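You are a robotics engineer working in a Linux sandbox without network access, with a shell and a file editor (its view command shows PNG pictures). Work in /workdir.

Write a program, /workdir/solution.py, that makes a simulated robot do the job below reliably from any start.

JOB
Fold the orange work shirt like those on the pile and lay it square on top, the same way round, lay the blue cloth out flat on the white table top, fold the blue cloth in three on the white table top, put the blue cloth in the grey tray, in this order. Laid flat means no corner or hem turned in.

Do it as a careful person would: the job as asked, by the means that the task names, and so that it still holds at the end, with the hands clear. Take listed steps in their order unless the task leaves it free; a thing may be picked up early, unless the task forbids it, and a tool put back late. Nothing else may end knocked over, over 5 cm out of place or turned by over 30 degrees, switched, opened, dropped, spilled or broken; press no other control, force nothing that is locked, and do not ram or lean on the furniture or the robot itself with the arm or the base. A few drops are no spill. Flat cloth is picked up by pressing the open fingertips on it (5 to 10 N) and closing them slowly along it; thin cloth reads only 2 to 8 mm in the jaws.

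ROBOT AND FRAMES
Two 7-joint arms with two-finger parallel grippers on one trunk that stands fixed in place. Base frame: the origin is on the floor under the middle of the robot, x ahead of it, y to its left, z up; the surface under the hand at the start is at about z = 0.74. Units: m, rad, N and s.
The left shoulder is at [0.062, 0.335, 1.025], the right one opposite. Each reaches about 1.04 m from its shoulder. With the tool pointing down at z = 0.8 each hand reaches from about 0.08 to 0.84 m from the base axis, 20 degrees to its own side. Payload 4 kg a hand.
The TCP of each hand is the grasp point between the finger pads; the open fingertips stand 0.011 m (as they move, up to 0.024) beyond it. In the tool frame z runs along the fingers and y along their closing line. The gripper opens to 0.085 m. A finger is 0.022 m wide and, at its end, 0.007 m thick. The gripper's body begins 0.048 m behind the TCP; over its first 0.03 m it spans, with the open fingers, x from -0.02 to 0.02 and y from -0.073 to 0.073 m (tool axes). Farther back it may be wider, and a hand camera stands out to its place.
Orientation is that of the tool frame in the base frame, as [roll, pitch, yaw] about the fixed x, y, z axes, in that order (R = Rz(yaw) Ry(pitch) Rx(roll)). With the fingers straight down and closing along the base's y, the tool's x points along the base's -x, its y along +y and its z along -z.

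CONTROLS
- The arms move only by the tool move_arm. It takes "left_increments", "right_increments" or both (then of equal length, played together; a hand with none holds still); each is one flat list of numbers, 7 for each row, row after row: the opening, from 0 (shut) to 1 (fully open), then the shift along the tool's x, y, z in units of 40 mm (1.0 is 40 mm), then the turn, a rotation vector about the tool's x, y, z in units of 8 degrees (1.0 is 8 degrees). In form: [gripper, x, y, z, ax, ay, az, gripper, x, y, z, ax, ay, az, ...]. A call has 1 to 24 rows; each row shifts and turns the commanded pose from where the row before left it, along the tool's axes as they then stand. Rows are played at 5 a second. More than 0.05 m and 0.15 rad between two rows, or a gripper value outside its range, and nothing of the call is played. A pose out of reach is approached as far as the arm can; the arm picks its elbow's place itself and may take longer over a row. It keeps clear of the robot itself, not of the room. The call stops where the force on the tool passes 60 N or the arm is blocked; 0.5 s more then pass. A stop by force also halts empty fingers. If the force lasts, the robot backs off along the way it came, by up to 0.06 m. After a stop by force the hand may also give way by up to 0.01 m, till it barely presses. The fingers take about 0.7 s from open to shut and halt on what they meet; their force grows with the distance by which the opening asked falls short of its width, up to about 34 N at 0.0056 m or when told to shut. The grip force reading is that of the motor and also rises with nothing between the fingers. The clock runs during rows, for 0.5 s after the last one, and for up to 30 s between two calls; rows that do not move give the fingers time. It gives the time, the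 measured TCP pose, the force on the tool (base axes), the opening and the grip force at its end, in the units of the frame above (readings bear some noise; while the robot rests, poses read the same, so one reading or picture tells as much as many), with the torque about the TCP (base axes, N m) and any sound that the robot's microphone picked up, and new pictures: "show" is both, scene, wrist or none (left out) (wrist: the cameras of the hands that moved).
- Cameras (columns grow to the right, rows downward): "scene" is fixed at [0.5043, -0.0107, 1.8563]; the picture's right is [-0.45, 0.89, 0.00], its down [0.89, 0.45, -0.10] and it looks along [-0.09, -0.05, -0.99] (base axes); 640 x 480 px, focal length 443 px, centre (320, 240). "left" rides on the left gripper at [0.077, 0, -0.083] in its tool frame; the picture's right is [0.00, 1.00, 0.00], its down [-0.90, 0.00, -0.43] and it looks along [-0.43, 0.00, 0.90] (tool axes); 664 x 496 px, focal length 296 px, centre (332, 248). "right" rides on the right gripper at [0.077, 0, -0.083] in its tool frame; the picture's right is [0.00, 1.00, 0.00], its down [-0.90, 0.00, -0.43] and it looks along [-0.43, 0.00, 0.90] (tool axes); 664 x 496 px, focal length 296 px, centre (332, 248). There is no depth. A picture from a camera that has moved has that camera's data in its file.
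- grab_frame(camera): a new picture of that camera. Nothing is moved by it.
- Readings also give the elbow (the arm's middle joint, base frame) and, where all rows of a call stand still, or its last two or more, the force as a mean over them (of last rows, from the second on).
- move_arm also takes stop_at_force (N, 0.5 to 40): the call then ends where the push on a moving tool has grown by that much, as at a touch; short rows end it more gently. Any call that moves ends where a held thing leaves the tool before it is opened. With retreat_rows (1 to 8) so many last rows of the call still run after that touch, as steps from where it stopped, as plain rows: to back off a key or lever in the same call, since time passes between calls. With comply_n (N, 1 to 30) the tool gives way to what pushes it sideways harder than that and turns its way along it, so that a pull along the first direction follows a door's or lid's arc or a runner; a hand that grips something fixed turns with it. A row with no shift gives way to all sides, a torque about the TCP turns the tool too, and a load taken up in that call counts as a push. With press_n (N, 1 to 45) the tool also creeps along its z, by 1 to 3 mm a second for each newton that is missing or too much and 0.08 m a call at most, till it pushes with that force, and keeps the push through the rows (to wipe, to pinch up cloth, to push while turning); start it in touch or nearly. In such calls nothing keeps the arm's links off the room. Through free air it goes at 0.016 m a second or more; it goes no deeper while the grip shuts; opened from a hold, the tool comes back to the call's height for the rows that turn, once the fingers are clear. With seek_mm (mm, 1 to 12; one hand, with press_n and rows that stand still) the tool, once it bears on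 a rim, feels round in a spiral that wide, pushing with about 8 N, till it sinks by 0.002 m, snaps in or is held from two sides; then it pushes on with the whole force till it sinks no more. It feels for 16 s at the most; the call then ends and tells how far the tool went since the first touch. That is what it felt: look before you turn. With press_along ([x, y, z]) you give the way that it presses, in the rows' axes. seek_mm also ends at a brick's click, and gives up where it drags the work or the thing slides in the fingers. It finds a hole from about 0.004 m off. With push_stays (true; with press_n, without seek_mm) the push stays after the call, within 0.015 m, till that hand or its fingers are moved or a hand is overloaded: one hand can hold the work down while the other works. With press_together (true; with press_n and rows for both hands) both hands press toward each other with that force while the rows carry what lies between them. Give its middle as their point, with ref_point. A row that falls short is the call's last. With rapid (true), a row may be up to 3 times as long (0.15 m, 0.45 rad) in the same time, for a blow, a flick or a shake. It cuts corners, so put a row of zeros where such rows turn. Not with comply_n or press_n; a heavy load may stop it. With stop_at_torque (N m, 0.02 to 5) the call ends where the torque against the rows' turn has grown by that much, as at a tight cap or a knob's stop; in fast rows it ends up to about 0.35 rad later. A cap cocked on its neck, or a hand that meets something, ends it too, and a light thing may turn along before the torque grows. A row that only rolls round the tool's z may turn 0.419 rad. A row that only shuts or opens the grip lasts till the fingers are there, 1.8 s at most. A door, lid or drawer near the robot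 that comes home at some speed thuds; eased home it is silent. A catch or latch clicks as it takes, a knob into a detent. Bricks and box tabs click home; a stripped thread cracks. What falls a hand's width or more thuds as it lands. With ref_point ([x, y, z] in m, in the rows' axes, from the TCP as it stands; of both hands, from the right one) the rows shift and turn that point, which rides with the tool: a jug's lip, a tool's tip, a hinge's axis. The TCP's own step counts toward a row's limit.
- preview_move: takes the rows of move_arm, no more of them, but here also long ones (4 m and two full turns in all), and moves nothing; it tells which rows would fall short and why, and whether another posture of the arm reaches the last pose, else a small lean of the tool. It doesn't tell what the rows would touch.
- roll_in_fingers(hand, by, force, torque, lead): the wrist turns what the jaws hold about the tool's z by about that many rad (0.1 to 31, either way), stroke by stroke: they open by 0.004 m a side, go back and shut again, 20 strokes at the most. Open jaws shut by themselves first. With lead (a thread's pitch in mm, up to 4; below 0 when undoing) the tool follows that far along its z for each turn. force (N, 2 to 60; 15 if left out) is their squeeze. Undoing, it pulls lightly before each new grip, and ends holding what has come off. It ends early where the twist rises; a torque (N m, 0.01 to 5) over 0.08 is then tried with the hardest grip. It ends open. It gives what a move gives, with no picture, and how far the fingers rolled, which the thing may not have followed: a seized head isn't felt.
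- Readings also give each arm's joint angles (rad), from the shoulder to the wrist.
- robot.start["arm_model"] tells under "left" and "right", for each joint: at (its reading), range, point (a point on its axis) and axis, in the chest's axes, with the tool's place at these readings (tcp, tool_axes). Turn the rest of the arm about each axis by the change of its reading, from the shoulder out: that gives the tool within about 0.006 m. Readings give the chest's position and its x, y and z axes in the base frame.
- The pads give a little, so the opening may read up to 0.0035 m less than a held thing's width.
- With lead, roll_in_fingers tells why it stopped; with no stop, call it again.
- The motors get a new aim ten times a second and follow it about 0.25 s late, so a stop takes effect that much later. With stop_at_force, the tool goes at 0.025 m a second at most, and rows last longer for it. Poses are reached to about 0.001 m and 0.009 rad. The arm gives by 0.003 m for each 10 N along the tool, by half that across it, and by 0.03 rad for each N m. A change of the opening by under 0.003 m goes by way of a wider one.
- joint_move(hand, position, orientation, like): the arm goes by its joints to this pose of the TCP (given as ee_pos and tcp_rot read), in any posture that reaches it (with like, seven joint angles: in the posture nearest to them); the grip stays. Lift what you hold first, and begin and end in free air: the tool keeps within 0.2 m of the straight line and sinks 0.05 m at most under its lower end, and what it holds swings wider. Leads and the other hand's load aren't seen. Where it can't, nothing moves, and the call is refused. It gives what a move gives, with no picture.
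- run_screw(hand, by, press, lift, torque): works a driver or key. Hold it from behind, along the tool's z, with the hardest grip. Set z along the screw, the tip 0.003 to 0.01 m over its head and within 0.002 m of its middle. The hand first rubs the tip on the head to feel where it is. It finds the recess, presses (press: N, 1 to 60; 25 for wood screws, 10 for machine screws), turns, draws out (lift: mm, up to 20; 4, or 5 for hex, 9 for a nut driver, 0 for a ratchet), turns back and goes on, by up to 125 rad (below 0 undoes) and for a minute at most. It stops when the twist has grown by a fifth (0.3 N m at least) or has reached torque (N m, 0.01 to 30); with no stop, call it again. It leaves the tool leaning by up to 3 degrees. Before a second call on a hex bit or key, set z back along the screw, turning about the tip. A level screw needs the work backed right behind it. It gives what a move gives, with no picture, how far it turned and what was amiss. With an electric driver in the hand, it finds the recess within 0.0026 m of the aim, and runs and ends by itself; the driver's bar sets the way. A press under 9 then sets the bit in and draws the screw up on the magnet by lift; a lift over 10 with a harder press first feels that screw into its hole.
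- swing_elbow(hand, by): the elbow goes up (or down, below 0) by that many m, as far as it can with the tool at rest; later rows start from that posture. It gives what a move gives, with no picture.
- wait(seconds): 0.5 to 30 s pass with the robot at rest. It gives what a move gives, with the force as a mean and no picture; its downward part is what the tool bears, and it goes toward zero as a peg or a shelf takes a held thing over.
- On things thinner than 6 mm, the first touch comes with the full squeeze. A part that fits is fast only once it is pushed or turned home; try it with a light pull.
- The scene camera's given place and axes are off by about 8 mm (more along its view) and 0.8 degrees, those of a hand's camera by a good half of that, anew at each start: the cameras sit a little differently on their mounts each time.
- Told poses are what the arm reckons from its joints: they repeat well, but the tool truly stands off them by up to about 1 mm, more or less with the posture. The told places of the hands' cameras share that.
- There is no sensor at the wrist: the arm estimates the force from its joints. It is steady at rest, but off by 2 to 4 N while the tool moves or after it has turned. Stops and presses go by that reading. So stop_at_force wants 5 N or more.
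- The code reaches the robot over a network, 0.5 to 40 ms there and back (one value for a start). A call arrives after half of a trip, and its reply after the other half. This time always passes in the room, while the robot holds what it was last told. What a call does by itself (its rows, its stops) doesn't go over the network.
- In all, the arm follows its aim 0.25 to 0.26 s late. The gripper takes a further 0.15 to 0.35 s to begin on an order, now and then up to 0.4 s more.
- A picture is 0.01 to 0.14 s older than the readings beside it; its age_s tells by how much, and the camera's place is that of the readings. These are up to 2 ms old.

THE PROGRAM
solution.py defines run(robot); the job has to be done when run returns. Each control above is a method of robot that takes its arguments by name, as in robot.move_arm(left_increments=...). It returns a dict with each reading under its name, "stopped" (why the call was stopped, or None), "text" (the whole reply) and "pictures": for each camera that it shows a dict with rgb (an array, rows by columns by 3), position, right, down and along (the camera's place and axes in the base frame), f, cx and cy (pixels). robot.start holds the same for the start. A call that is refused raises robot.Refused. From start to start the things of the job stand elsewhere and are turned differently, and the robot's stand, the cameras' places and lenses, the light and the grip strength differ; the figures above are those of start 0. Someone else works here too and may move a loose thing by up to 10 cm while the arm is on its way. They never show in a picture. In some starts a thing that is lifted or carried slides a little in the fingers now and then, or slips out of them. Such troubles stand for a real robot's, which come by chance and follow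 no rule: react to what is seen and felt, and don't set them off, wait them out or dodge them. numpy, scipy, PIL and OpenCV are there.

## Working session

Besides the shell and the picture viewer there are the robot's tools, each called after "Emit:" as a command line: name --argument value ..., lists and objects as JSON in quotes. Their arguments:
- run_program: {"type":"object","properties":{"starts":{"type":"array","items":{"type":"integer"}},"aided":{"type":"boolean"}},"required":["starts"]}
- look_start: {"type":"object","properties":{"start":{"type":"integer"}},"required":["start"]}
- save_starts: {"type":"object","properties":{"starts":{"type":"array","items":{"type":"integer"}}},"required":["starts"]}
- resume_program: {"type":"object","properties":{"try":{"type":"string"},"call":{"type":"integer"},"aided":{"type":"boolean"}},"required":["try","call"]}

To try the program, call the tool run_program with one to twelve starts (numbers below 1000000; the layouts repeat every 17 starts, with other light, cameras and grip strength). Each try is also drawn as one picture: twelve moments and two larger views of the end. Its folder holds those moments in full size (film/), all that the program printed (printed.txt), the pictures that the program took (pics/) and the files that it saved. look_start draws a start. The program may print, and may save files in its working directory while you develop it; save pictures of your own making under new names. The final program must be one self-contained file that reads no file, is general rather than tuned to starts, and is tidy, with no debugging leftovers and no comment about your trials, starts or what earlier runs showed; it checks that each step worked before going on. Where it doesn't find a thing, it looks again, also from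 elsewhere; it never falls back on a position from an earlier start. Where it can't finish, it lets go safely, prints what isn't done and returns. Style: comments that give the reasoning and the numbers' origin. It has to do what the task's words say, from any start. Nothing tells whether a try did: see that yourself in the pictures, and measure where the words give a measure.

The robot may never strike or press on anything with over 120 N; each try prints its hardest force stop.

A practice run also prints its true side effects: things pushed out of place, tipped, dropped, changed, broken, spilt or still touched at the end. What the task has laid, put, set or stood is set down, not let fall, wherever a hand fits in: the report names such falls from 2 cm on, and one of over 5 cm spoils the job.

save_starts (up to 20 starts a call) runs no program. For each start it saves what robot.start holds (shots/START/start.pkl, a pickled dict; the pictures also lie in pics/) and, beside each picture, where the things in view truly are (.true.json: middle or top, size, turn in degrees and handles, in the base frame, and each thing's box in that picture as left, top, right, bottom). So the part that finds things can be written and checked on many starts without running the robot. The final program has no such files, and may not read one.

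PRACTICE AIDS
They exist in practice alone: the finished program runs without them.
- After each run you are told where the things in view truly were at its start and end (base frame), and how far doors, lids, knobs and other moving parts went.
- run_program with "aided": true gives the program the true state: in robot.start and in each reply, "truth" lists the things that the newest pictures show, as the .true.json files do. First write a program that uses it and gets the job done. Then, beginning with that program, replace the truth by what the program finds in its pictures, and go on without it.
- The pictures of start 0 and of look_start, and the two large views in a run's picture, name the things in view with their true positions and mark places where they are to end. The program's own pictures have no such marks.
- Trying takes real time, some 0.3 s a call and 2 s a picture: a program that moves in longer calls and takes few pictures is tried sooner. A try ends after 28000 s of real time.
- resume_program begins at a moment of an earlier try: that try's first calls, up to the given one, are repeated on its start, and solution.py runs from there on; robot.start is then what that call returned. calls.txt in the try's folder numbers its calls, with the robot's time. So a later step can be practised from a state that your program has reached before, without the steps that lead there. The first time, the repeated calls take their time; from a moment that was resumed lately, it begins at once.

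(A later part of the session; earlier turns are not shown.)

```bash
cd /workdir && cat lg.sh views.py | head -60; for s in 18 20 21 24; do echo == $s; grep -E "v[0-9]+ |fold_side|stroke|holds|locate" runs/064_start$s/log.txt | cut -c1-330 | tail -22; done
```

```text
#!/bin/bash
sed -e "s/\"left joints allow[^\"]*\"//; s/\"right joints allow[^\"]*\"//; s/hand out of reach, approached as far as the arm can//; s/(1 is at the shoulder)//" "$1" | cut -c1-${2:-200}
# views.py cols half res file[:x:y] ... : rectified crops round the blue cloth (or round x,y)
import sys,numpy as np,cv2
from tools import *
g={}; exec(open('/workdir/src/m1_arms.py').read()+open('/workdir/src/m2_eyes.py').read(),g)
cols=int(sys.argv[1]); half=float(sys.argv[2]); res=float(sys.argv[3]); ims=[]
for a in sys.argv[4:]:
    p=a.split(':'); r,s,v=p[0].split('/'); f=f'/workdir/runs/{r}_start{s}/{v}.png'; n=int(round(2*half/res))
    try: pic=loadpic(f)
    except Exception: ims.append(np.zeros((n,n,3),'u1')); continue
    if len(p)>2: c=np.array([float(p[1]),float(p[2])])
    else:
        m=g['find_cloth'](g['View'](pic)); cells=g['spread_of'](m) if m is not None else np.array([[.5,0]]); c=(cells.min(0)+cells.max(0))/2
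    c=np.round(c,2)
    im=top(pic,c[0]-half,c[0]+half,c[1]-half,c[1]+half,z=float(p[3]) if len(p)>3 else 0.742,res=res); im=cv2.resize(im,(n,n))
    cv2.putText(im,p[0],(30,28),0,0.45,(0,0,255),1); ims.append(im)
while len(ims)%cols: ims.append(np.zeros_like(ims[0]))
cv2.imwrite('/workdir/tmp/m.jpg',np.vstack([np.hstack(ims[i:i+cols]) for i in range(0,len(ims),cols)]),[1,88])
== 18
[56s c13] locate (P(0.282,-0.592,0.0),0.039,0.140,the pile) -> (P(0.289,-0.593,1.5),.)
  v04 r SHIRT own[[0.775,-0.034],[0.789,-0.471],[0.822,-0.42],[0.858,0.029]] neck[0.879,-0.227] ext[[0.895,0.057],[0.682,0.017],[0.673,-0.471],[0.893,-0.476]] top0.801 slab[0.428,-0.203]-87.0 slab[0.444,-0.203]-89.0
[70s c18] locate (P(0.289,-0.200,0.0),0.039,0.140,the pile) -> (P(0.280,-0.214,2.9),.)
  v05 r SHIRT own[[0.775,-0.034],[0.789,-0.471],[0.822,-0.42],[0.858,0.029]] neck[0.879,-0.227] ext[[0.895,0.057],[0.682,0.017],[0.673,-0.471],[0.893,-0.476]] top0.801 slab[0.428,-0.203]-87.0 slab[0.444,-0.203]-89.0
  stroke 0.55>0.00 l[0.691, -0.03, 0.75] gap 4.0 6.0s
  stroke 0.55>0.00 r[0.681, -0.426, 0.745] gap 5.9 10.1s
  holds [3.5, 4.0]
  holds [3.5, 4.0]
  v06 r SHIRT own[[0.515,-0.017],[0.492,-0.389],[0.477,-0.418],[0.434,0.037]] neck[0.601,-0.205] ext[[0.484,0.06],[0.244,0.01],[0.266,-0.455],[0.528,-0.476]] top0.797 slab[0.428,-0.203]-87.0 slab[0.444,-0.203]-89.0
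[104s c27] locate (P(0.280,-0.214,2.9),0.047,0.140,the shirt) -> (P(0.279,-0.229,3.6),.)
  stroke 0.70>0.00 l[0.278, -0.11, 0.786] gap 7.3 r[0.507, -0.092, 0.785] gap 7.9 11.3s
  holds [3.5, 7.3]
[129s c32] fold_side (P(0.279,-0.229,3.6),P(0.280,-0.214,2.9),1,0.120,0.142) -> None
  v07 r SHIRT own[[0.555,-0.157],[0.496,-0.374],[0.471,-0.399],[0.478,-0.247]] neck[0.6,-0.147] ext[[0.573,-0.027],[0.262,-0.066],[0.271,-0.414],[0.528,-0.435]] top0.821 slab[0.428,-0.203]-87.0 slab[0.444,-0.203]-89.0
[132s c34] locate (P(0.280,-0.214,2.9),0.051,0.140,the shirt) -> (P(0.285,-0.170,3.3),.)
  stroke 0.70>0.00 l[0.305, -0.321, 0.786] gap 6.4 r[0.53, -0.308, 0.786] gap 7.9 11.1s
  holds [5.9, 6.8]
[156s c39] fold_side (P(0.285,-0.170,3.3),P(0.280,-0.214,2.9),-1,0.149,0.127) -> None
  v08 r SHIRT own[[0.553,-0.164],[0.513,-0.222],[0.459,-0.17],[0.479,-0.247]] neck[0.595,-0.186] ext[[0.576,-0.056],[0.253,-0.094],[0.259,-0.348],[0.584,-0.348]] top0.821 slab[0.428,-0.203]-87.0 slab[0.444,-0.203]-89.0
[161s c41] locate (P(0.280,-0.214,2.9),0.055,0.140,the shirt) -> (P(0.287,-0.211,2.9),.)
  v09 r SHIRT own[[0.567,-0.551],[0.526,-0.609],[0.473,-0.556],[0.491,-0.634]] neck[0.609,-0.575] ext[[0.588,-0.437],[0.269,-0.475],[0.269,-0.73],[0.596,-0.735]] top0.821 slab[0.441,-0.585]-88.0 slab[0.457,-0.583]-89.0
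[181s c47] locate (P(0.289,-0.593,1.5),0.055,0.140,the pile) -> (P(0.301,-0.593,1.8),.)
== 20
  stroke 0.55>0.00 l[0.686, -0.102, 0.75] gap 3.5 5.3s
  stroke 0.55>0.00 r[0.686, -0.503, 0.745] gap 4.0 5.7s
  holds [3.5, 4.0]
  v06 r SHIRT own[[0.552,0.016],[0.539,-0.411],[0.463,-0.426],[0.469,0.041]] neck[0.603,-0.212] ext[[0.552,0.016],[0.247,0.006],[0.268,-0.452],[0.505,-0.487]] top0.799 slab[0.425,-0.203]-87.0 slab[0.442,-0.202]-89.0
[99s c27] locate (P(0.281,-0.210,2.9),0.047,0.140,the shirt) -> (P(0.284,-0.222,2.2),.)
  stroke 0.70>0.00 l[0.291, -0.102, 0.785] gap 3.5 r[0.517, -0.092, 0.785] gap 4.0 6.5s
  stroke 0.80>0.00 l[0.292, -0.104, 0.785] gap 6.5 11.9s
  stroke 0.80>0.00 r[0.519, -0.089, 0.785] gap 4.7 8.6s
  stroke 0.80>0.00 r[0.52, -0.088, 0.785] gap 5.3 5.1s
  holds [5.3, 4.7]
[152s c38] fold_side (P(0.284,-0.222,2.2),P(0.281,-0.210,2.9),1,0.120,0.142) -> None
  v07 r SHIRT own[[0.545,-0.161],[0.548,-0.383],[0.466,-0.416],[0.471,-0.24]] neck[0.597,-0.144] ext[[0.576,-0.028],[0.262,-0.056],[0.276,-0.409],[0.525,-0.428]] top0.819 slab[0.425,-0.203]-88.0 slab[0.442,-0.202]-89.0
[155s c40] locate (P(0.281,-0.210,2.9),0.051,0.140,the shirt) -> (P(0.284,-0.165,4.3),.)
  stroke 0.70>0.00 l[0.308, -0.317, 0.785] gap 4.7 r[0.53, -0.297, 0.785] gap 4.7 4.6s
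  stroke 0.80>0.00 l[0.309, -0.319, 0.785] gap 7.3 11.5s
  stroke 0.80>0.00 r[0.532, -0.297, 0.785] gap 7.3 8.3s
  holds [6.7, 6.7]
[198s c49] fold_side (P(0.284,-0.165,4.3),P(0.281,-0.210,2.9),-1,0.149,0.127) -> None
  v08 r SHIRT own[[0.547,-0.169],[0.548,-0.246],[0.465,-0.176],[0.47,-0.24]] neck[0.596,-0.193] ext[[0.571,-0.046],[0.253,-0.088],[0.257,-0.345],[0.584,-0.35]] top0.824 slab[0.425,-0.203]-88.0 slab[0.442,-0.202]-89.0
[203s c51] locate (P(0.281,-0.210,2.9),0.055,0.140,the shirt) -> (P(0.288,-0.207,2.6),.)
  v09 r SHIRT own[[0.564,-0.701],[0.564,-0.776],[0.482,-0.707],[0.487,-0.771]] neck[0.613,-0.725] ext[[0.59,-0.578],[0.271,-0.616],[0.271,-0.873],[0.6,-0.881]] top0.823 slab[0.442,-0.73]-88.0 slab[0.459,-0.728]-89.0
[223s c57] locate (P(0.293,-0.740,1.8),0.055,0.140,the pile) -> (P(0.306,-0.737,2.2),.)
== 21
[67s c18] locate (P(0.297,-0.200,0.0),0.039,0.140,the pile) -> (P(0.285,-0.207,2.9),.)
  v05 r SHIRT own[[0.81,-0.07],[0.803,-0.522],[0.839,-0.56],[0.85,-0.054]] neck[0.897,-0.304] ext[[0.887,-0.063],[0.691,-0.058],[0.683,-0.547],[0.903,-0.541]] top0.795 slab[0.425,-0.202]-88.0 slab[0.441,-0.201]-89.0
  stroke 0.55>0.00 l[0.704, -0.1, 0.749] gap 4.5 5.9s
  stroke 0.55>0.00 r[0.702, -0.5, 0.745] gap 3.6 5.7s
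  holds [3.9, 3.6]
  holds [3.9, 3.6]
  v06 r SHIRT own[[0.55,0.02],[0.56,-0.413],[0.449,-0.466],[0.444,0.035]] neck[0.585,-0.205] ext[[0.55,0.02],[0.247,0.009],[0.267,-0.45],[0.513,-0.469]] top0.8 slab[0.425,-0.202]-88.0 slab[0.441,-0.201]-89.0
[99s c27] locate (P(0.285,-0.207,2.9),0.047,0.140,the shirt) -> (P(0.279,-0.222,3.6),.)
  stroke 0.70>0.00 l[0.28, -0.103, 0.785] gap 5.7 r[0.508, -0.088, 0.786] gap 4.5 10.1s
  stroke 0.80>0.00 r[0.508, -0.088, 0.785] gap 6.0 11.7s
  holds [3.6, 4.5]
[137s c34] fold_side (P(0.279,-0.222,3.6),P(0.285,-0.207,2.9),1,0.120,0.142) -> None
  v07 r SHIRT own[[0.555,-0.174],[0.571,-0.375],[0.457,-0.458],[0.466,-0.212]] neck[0.589,-0.138] ext[[0.572,-0.021],[0.264,-0.062],[0.29,-0.408],[0.571,-0.375]] top0.819 slab[0.425,-0.202]-87.0 slab[0.441,-0.201]-89.0
[141s c36] locate (P(0.285,-0.207,2.9),0.051,0.140,the shirt) -> (P(0.288,-0.160,3.6),.)
  stroke 0.70>0.00 l[0.308, -0.309, 0.785] gap 6.9 r[0.532, -0.296, 0.786] gap 4.5 12.1s
  stroke 0.80>0.00 r[0.533, -0.297, 0.786] gap 7.5 9.7s
  holds [6.0, 7.2]
[178s c43] fold_side (P(0.288,-0.160,3.6),P(0.285,-0.207,2.9),-1,0.149,0.127) -> None
  v08 r SHIRT own[[0.556,-0.18],[0.558,-0.252],[0.471,-0.166],[0.467,-0.219]] neck[0.591,-0.188] ext[[0.565,-0.043],[0.26,-0.086],[0.271,-0.349],[0.584,-0.347]] top0.824 slab[0.425,-0.203]-87.0 slab[0.441,-0.202]-89.0
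[183s c45] locate (P(0.285,-0.207,2.9),0.055,0.140,the shirt) -> (P(0.291,-0.211,4.4),.)
  v09 r SHIRT own[[0.575,-0.71],[0.577,-0.78],[0.49,-0.695],[0.486,-0.749]] neck[0.61,-0.717] ext[[0.584,-0.573],[0.279,-0.615],[0.29,-0.878],[0.602,-0.877]] top0.824 slab[0.443,-0.73]-87.0 slab[0.459,-0.727]-89.0
[204s c51] locate (P(0.297,-0.738,1.8),0.055,0.140,the pile) -> (P(0.312,-0.740,4.3),.)
== 24
  holds [3.1, 4.5]
  v03 r SHIRT own[[0.804,-0.12],[0.812,-0.574],[0.823,-0.598],[0.853,-0.098]] neck[0.903,-0.361] ext[[0.885,-0.117],[0.685,-0.105],[0.674,-0.595],[0.886,-0.6]] top0.793 slab[0.437,-0.786]-89.0 slab[0.455,-0.793]-91.0
[58s c13] locate (P(0.284,-0.793,0.0),0.039,0.140,the pile) -> (P(0.292,-0.791,1.4),.)
  v04 r SHIRT own[[0.804,-0.12],[0.812,-0.574],[0.823,-0.598],[0.853,-0.098]] neck[0.903,-0.361] ext[[0.885,-0.117],[0.683,-0.105],[0.674,-0.595],[0.886,-0.6]] top0.793 slab[0.425,-0.201]-88.0 slab[0.442,-0.201]-90.0
[74s c18] locate (P(0.292,-0.200,0.0),0.039,0.140,the pile) -> (P(0.283,-0.206,1.8),.)
  v05 r SHIRT own[[0.804,-0.12],[0.812,-0.574],[0.823,-0.598],[0.853,-0.098]] neck[0.903,-0.361] ext[[0.885,-0.117],[0.683,-0.105],[0.674,-0.595],[0.886,-0.6]] top0.793 slab[0.425,-0.201]-88.0 slab[0.442,-0.201]-90.0
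  stroke 0.55>0.00 l[0.693, -0.153, 0.751] gap 5.3 5.7s
  stroke 0.55>0.00 r[0.691, -0.551, 0.745] gap 4.8 9.8s
  holds [4.8, 4.5]
  v06 r SHIRT own[[0.559,0.018],[0.543,-0.411],[0.462,-0.456],[0.466,0.051]] neck[0.588,-0.207] ext[[0.559,0.018],[0.25,0.016],[0.263,-0.448],[0.497,-0.492]] top0.798 slab[0.425,-0.201]-88.0 slab[0.442,-0.201]-90.0
[112s c27] locate (P(0.283,-0.206,1.8),0.047,0.140,the shirt) -> (P(0.276,-0.218,1.8),.)
  stroke 0.70>0.00 l[0.283, -0.101, 0.786] gap 4.8 r[0.508, -0.092, 0.785] gap 6.4 9.5s
  stroke 0.80>0.00 l[0.284, -0.104, 0.785] gap 6.7 12.1s
  holds [6.4, 5.9]
[150s c34] fold_side (P(0.276,-0.218,1.8),P(0.283,-0.206,1.8),1,0.120,0.142) -> None
  v07 r SHIRT own[[0.558,-0.167],[0.54,-0.393],[0.465,-0.417],[0.467,-0.241]] neck[0.593,-0.148] ext[[0.581,-0.026],[0.261,-0.049],[0.255,-0.391],[0.502,-0.44]] top0.815 slab[0.425,-0.201]-88.0 slab[0.442,-0.201]-90.0
[153s c36] locate (P(0.283,-0.206,1.8),0.051,0.140,the shirt) -> (P(0.284,-0.155,0.8),.)
  stroke 0.70>0.00 l[0.295, -0.306, 0.785] gap 5.3 r[0.522, -0.302, 0.785] gap 6.7 9.8s
  holds [4.8, 6.7]
[176s c41] fold_side (P(0.284,-0.155,0.8),P(0.283,-0.206,1.8),-1,0.149,0.127) -> None
  v08 r SHIRT own[[0.558,-0.169],[0.554,-0.235],[0.459,-0.163],[0.459,-0.22]] neck[0.597,-0.187] ext[[0.573,-0.046],[0.256,-0.072],[0.276,-0.349],[0.58,-0.348]] top0.82 slab[0.425,-0.201]-88.0 slab[0.442,-0.201]-90.0
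[181s c43] locate (P(0.283,-0.206,1.8),0.055,0.140,the shirt) -> (P(0.290,-0.204,1.8),.)
```

```bash
cd /workdir && python views.py 2 0.24 0.0007 064/18/v08:0.44:-0.2:0.81 064/20/v08:0.44:-0.2:0.81 064/21/v08:0.44:-0.2:0.81 064/24/v08:0.44:-0.2:0.81; ls runs/064_start21 runs/064_start21/film | head -60; cat runs/064_start21/printed.txt; ls shots | head -3; python - <<'E'
import json,glob
f=sorted(glob.glob('/workdir/shots/*/pics/*scene.true.json'))[0]
for t in json.load(open(f)) if isinstance(json.load(open(f)),list) else json.load(open(f)).get('things',[]): print(t)
E
```

```text
runs/064_start21:
calls.txt
film
film.png
joints.txt
log.txt
pics
printed.txt
solution.py
v01.json
v01.png
v02.json
v02.png
v03.json
v03.png
v04.json
v04.png
v05.json
v05.png
v06.json
v06.png
v07.json
v07.png
v08.json
v08.png
v09.json
v09.png

runs/064_start21/film:
00_0s.png
01_14s.png
02_30s.png
03_45s.png
04_57s.png
05_72s.png
06_93s.png
07_113s.png
08_135s.png
09_158s.png
10_183s.png
11_204s.png
0
1
10
{'name': 'orange work shirt', 'centre': [0.645, -0.35, 0.742], 'corners': [[0.818, 0.022, 0.742], [0.278, -0.101, 0.742], [0.278, -0.599, 0.742], [0.818, -0.722, 0.742]], 'top_z': 0.747, 'own_corners': [[0.278, -0.101, 0.742], [0.278, -0.599, 0.742], [0.827, -0.712, 0.741], [0.827, 0.012, 0.741]], 'lies_open': 1.0, 'neck': [0.959, -0.35, 0.742], 'box': [7, 103, 324, 411]}
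{'name': 'blue cloth', 'centre': [0.419, 0.057, 0.753], 'corners': [[0.416, 0.155, 0.744], [0.337, 0.132, 0.742], [0.396, -0.066, 0.741], [0.552, 0.037, 0.741]], 'top_z': 0.794, 'own_corners': [[0.337, 0.132, 0.742], [0.384, 0.055, 0.741], [0.396, -0.066, 0.741], [0.552, 0.037, 0.741]], 'lies_open': 0.43, 'box': [309, 235, 397, 290]}
{'name': 'white table top', 'top': [0.63, -0.35, 0.74], 'size': [1.58, 0.76], 'yaw': -90.0}
{'name': 'wash tray', 'top': [0.561, 0.265, 0.744], 'size': [0.324, 0.144], 'yaw': 2.0}
{'name': 'grey tray', 'centre': [0.561, 0.265, 0.757], 'size': [0.33, 0.15, 0.035], 'yaw': 2.0, 'tilt': 0, 'foot_top_z': [0.74, 0.775], 'box': [351, 310, 461, 432]}
```

View /workdir/tmp/m.jpg

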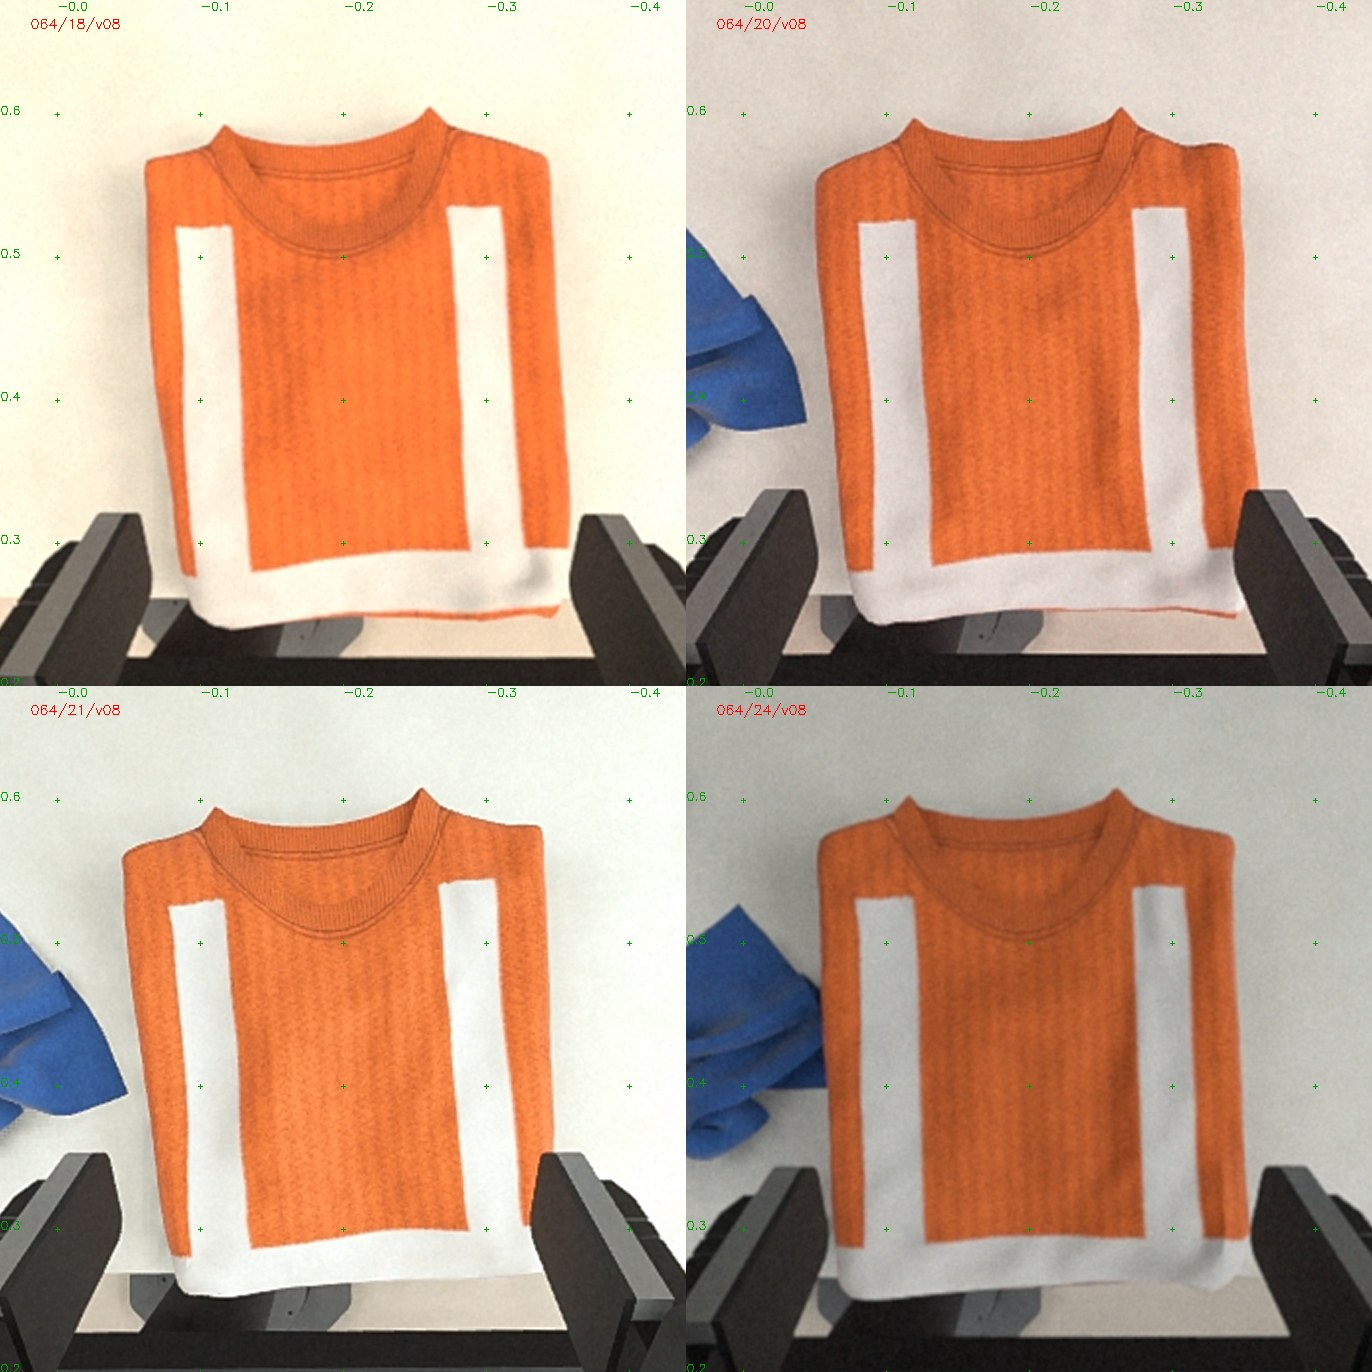

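```bash
cd /workdir && cat tools.py | head -50; grep -h "folded" -A0 shots/1/pics/*scene.true.json | head -0; python - <<'E'
import json,glob
for s in (1,14,5):
  for f in sorted(glob.glob(f'/workdir/shots/{s}/pics/*.true.json')):
    d=json.load(open(f))
    for t in d if isinstance(d,list) else d.get('things',[]):
        if 'fold' in t['name'] or 'pile' in t['name'] or 'shirt' in t['name']: print(s,f[-20:],t)
E
python views.py 2 0.24 0.0007 064/21/v04:0.44:-0.2:0.779 064/21/v06:0.44:-0.2:0.79 064/21/v07:0.44:-0.2:0.80 064/21/v08:0.44:-0.2:0.815
```

```text
import numpy as np, cv2, pickle, json, os
from PIL import Image
def loadpic(path):
    d=json.load(open(path.replace('.png','.json')))
    d={k:(np.array(v) if isinstance(v,list) else v) for k,v in d.items()}
    d['rgb']=np.array(Image.open(path).convert('RGB'))
    return d
def start(i): return pickle.load(open(f'/workdir/shots/{i}/start.pkl','rb'))
def project(p,P):
    d=np.asarray(P)-p['position']
    z=d@p['along']
    return np.stack([p['cx']+p['f']*(d@p['right'])/z,p['cy']+p['f']*(d@p['down'])/z],-1),z
def top(p,x0,x1,y0,y1,z=0.742,res=0.002,grid=True):
    xs=np.arange(x1,x0,-res); ys=np.arange(y1,y0,-res)
    X,Y=np.meshgrid(xs,ys,indexing='ij')
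    uv,zz=project(p,np.stack([X,Y,np.full_like(X,z)],-1))
    uv[zz<0.01]=-10
    im=cv2.remap(p['rgb'],uv[...,0].astype('f4')-.5,uv[...,1].astype('f4')-.5,cv2.INTER_CUBIC)[:,:,::-1].copy()
    if grid:
        for x in np.arange(np.ceil(x0*10)/10,x1,0.1):
            r=int(round((x1-x)/res)); cv2.putText(im,f'{x:.1f}',(0,r),0,0.4,(0,160,0),1)
            for y in np.arange(np.ceil(y0*10)/10,y1,0.1):
                c=int(round((y1-y)/res)); cv2.drawMarker(im,(c,r),(0,160,0),0,5)
        for y in np.arange(np.ceil(y0*10)/10,y1,0.1):
            c=int(round((y1-y)/res)); cv2.putText(im,f'{y:.1f}',(c,10),0,0.4,(0,160,0),1)
    return im
1 s/000_left.true.json {'name': 'orange work shirt', 'centre': [0.645, -0.15, 0.742], 'corners': [[0.818, 0.222, 0.742], [0.278, 0.099, 0.742], [0.278, -0.399, 0.742], [0.818, -0.522, 0.742]], 'top_z': 0.747, 'own_corners': [[0.278, 0.099, 0.742], [0.278, -0.399, 0.742], [0.827, -0.512, 0.741], [0.827, 0.212, 0.741]], 'lies_open': 1.0, 'neck': [0.959, -0.15, 0.742], 'box': [0, 0, 283, 404]}
1 /000_right.true.json {'name': 'orange work shirt', 'centre': [0.645, -0.15, 0.742], 'corners': [[0.818, 0.222, 0.742], [0.278, 0.099, 0.742], [0.278, -0.399, 0.742], [0.818, -0.522, 0.742]], 'top_z': 0.747, 'own_corners': [[0.278, 0.099, 0.742], [0.278, -0.399, 0.742], [0.827, -0.512, 0.741], [0.827, 0.212, 0.741]], 'lies_open': 1.0, 'neck': [0.959, -0.15, 0.742], 'box': [101, 0, 632, 432]}
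1 /000_scene.true.json {'name': 'orange work shirt', 'centre': [0.645, -0.15, 0.742], 'corners': [[0.818, 0.222, 0.742], [0.278, 0.099, 0.742], [0.278, -0.399, 0.742], [0.818, -0.522, 0.742]], 'top_z': 0.747, 'own_corners': [[0.278, 0.099, 0.742], [0.278, -0.399, 0.742], [0.827, -0.512, 0.741], [0.827, 0.212, 0.741]], 'lies_open': 1.0, 'neck': [0.959, -0.15, 0.742], 'box': [186, 16, 530, 330]}
14 s/000_left.true.json {'name': 'orange work shirt', 'centre': [0.595, -0.15, 0.742], 'corners': [[0.768, 0.222, 0.742], [0.228, 0.099, 0.742], [0.228, -0.399, 0.742], [0.768, -0.522, 0.742]], 'top_z': 0.747, 'own_corners': [[0.228, 0.099, 0.742], [0.228, -0.399, 0.742], [0.777, -0.512, 0.741], [0.777, 0.212, 0.741]], 'lies_open': 1.0, 'neck': [0.909, -0.15, 0.742], 'box': [0, 0, 247, 414]}
14 /000_right.true.json {'name': 'orange work shirt', 'centre': [0.595, -0.15, 0.742], 'corners': [[0.768, 0.222, 0.742], [0.228, 0.099, 0.742], [0.228, -0.399, 0.742], [0.768, -0.522, 0.742]], 'top_z': 0.747, 'own_corners': [[0.228, 0.099, 0.742], [0.228, -0.399, 0.742], [0.777, -0.512, 0.741], [0.777, 0.212, 0.741]], 'lies_open': 1.0, 'neck': [0.909, -0.15, 0.742], 'box': [0, 0, 564, 419]}
14 /000_scene.true.json {'name': 'orange work shirt', 'centre': [0.595, -0.15, 0.742], 'corners': [[0.768, 0.222, 0.742], [0.228, 0.099, 0.742], [0.228, -0.399, 0.742], [0.768, -0.522, 0.742]], 'top_z': 0.747, 'own_corners': [[0.228, 0.099, 0.742], [0.228, -0.399, 0.742], [0.777, -0.512, 0.741], [0.777, 0.212, 0.741]], 'lies_open': 1.0, 'neck': [0.909, -0.15, 0.742], 'box': [102, 191, 468, 480]}
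5 s/000_left.true.json {'name': 'orange work shirt', 'centre': [0.595, -0.2, 0.742], 'corners': [[0.768, 0.172, 0.742], [0.228, 0.049, 0.742], [0.228, -0.449, 0.742], [0.768, -0.572, 0.742]], 'top_z': 0.747, 'own_corners': [[0.228, 0.049, 0.742], [0.228, -0.449, 0.742], [0.777, -0.562, 0.741], [0.777, 0.162, 0.741]], 'lies_open': 1.0, 'neck': [0.909, -0.2, 0.742], 'box': [0, 0, 303, 447]}
5 /000_right.true.json {'name': 'orange work shirt', 'centre': [0.595, -0.2, 0.742], 'corners': [[0.768, 0.172, 0.742], [0.228, 0.049, 0.742], [0.228, -0.449, 0.742], [0.768, -0.572, 0.742]], 'top_z': 0.747, 'own_corners': [[0.228, 0.049, 0.742], [0.228, -0.449, 0.742], [0.777, -0.562, 0.741], [0.777, 0.162, 0.741]], 'lies_open': 1.0, 'neck': [0.909, -0.2, 0.742], 'box': [94, 0, 657, 433]}
5 /000_scene.true.json {'name': 'orange work shirt', 'centre': [0.595, -0.2, 0.742], 'corners': [[0.768, 0.172, 0.742], [0.228, 0.049, 0.742], [0.228, -0.449, 0.742], [0.768, -0.572, 0.742]], 'top_z': 0.747, 'own_corners': [[0.228, 0.049, 0.742], [0.228, -0.449, 0.742], [0.777, -0.562, 0.741], [0.777, 0.162, 0.741]], 'lies_open': 1.0, 'neck': [0.909, -0.2, 0.742], 'box': [246, 111, 590, 448]}
```

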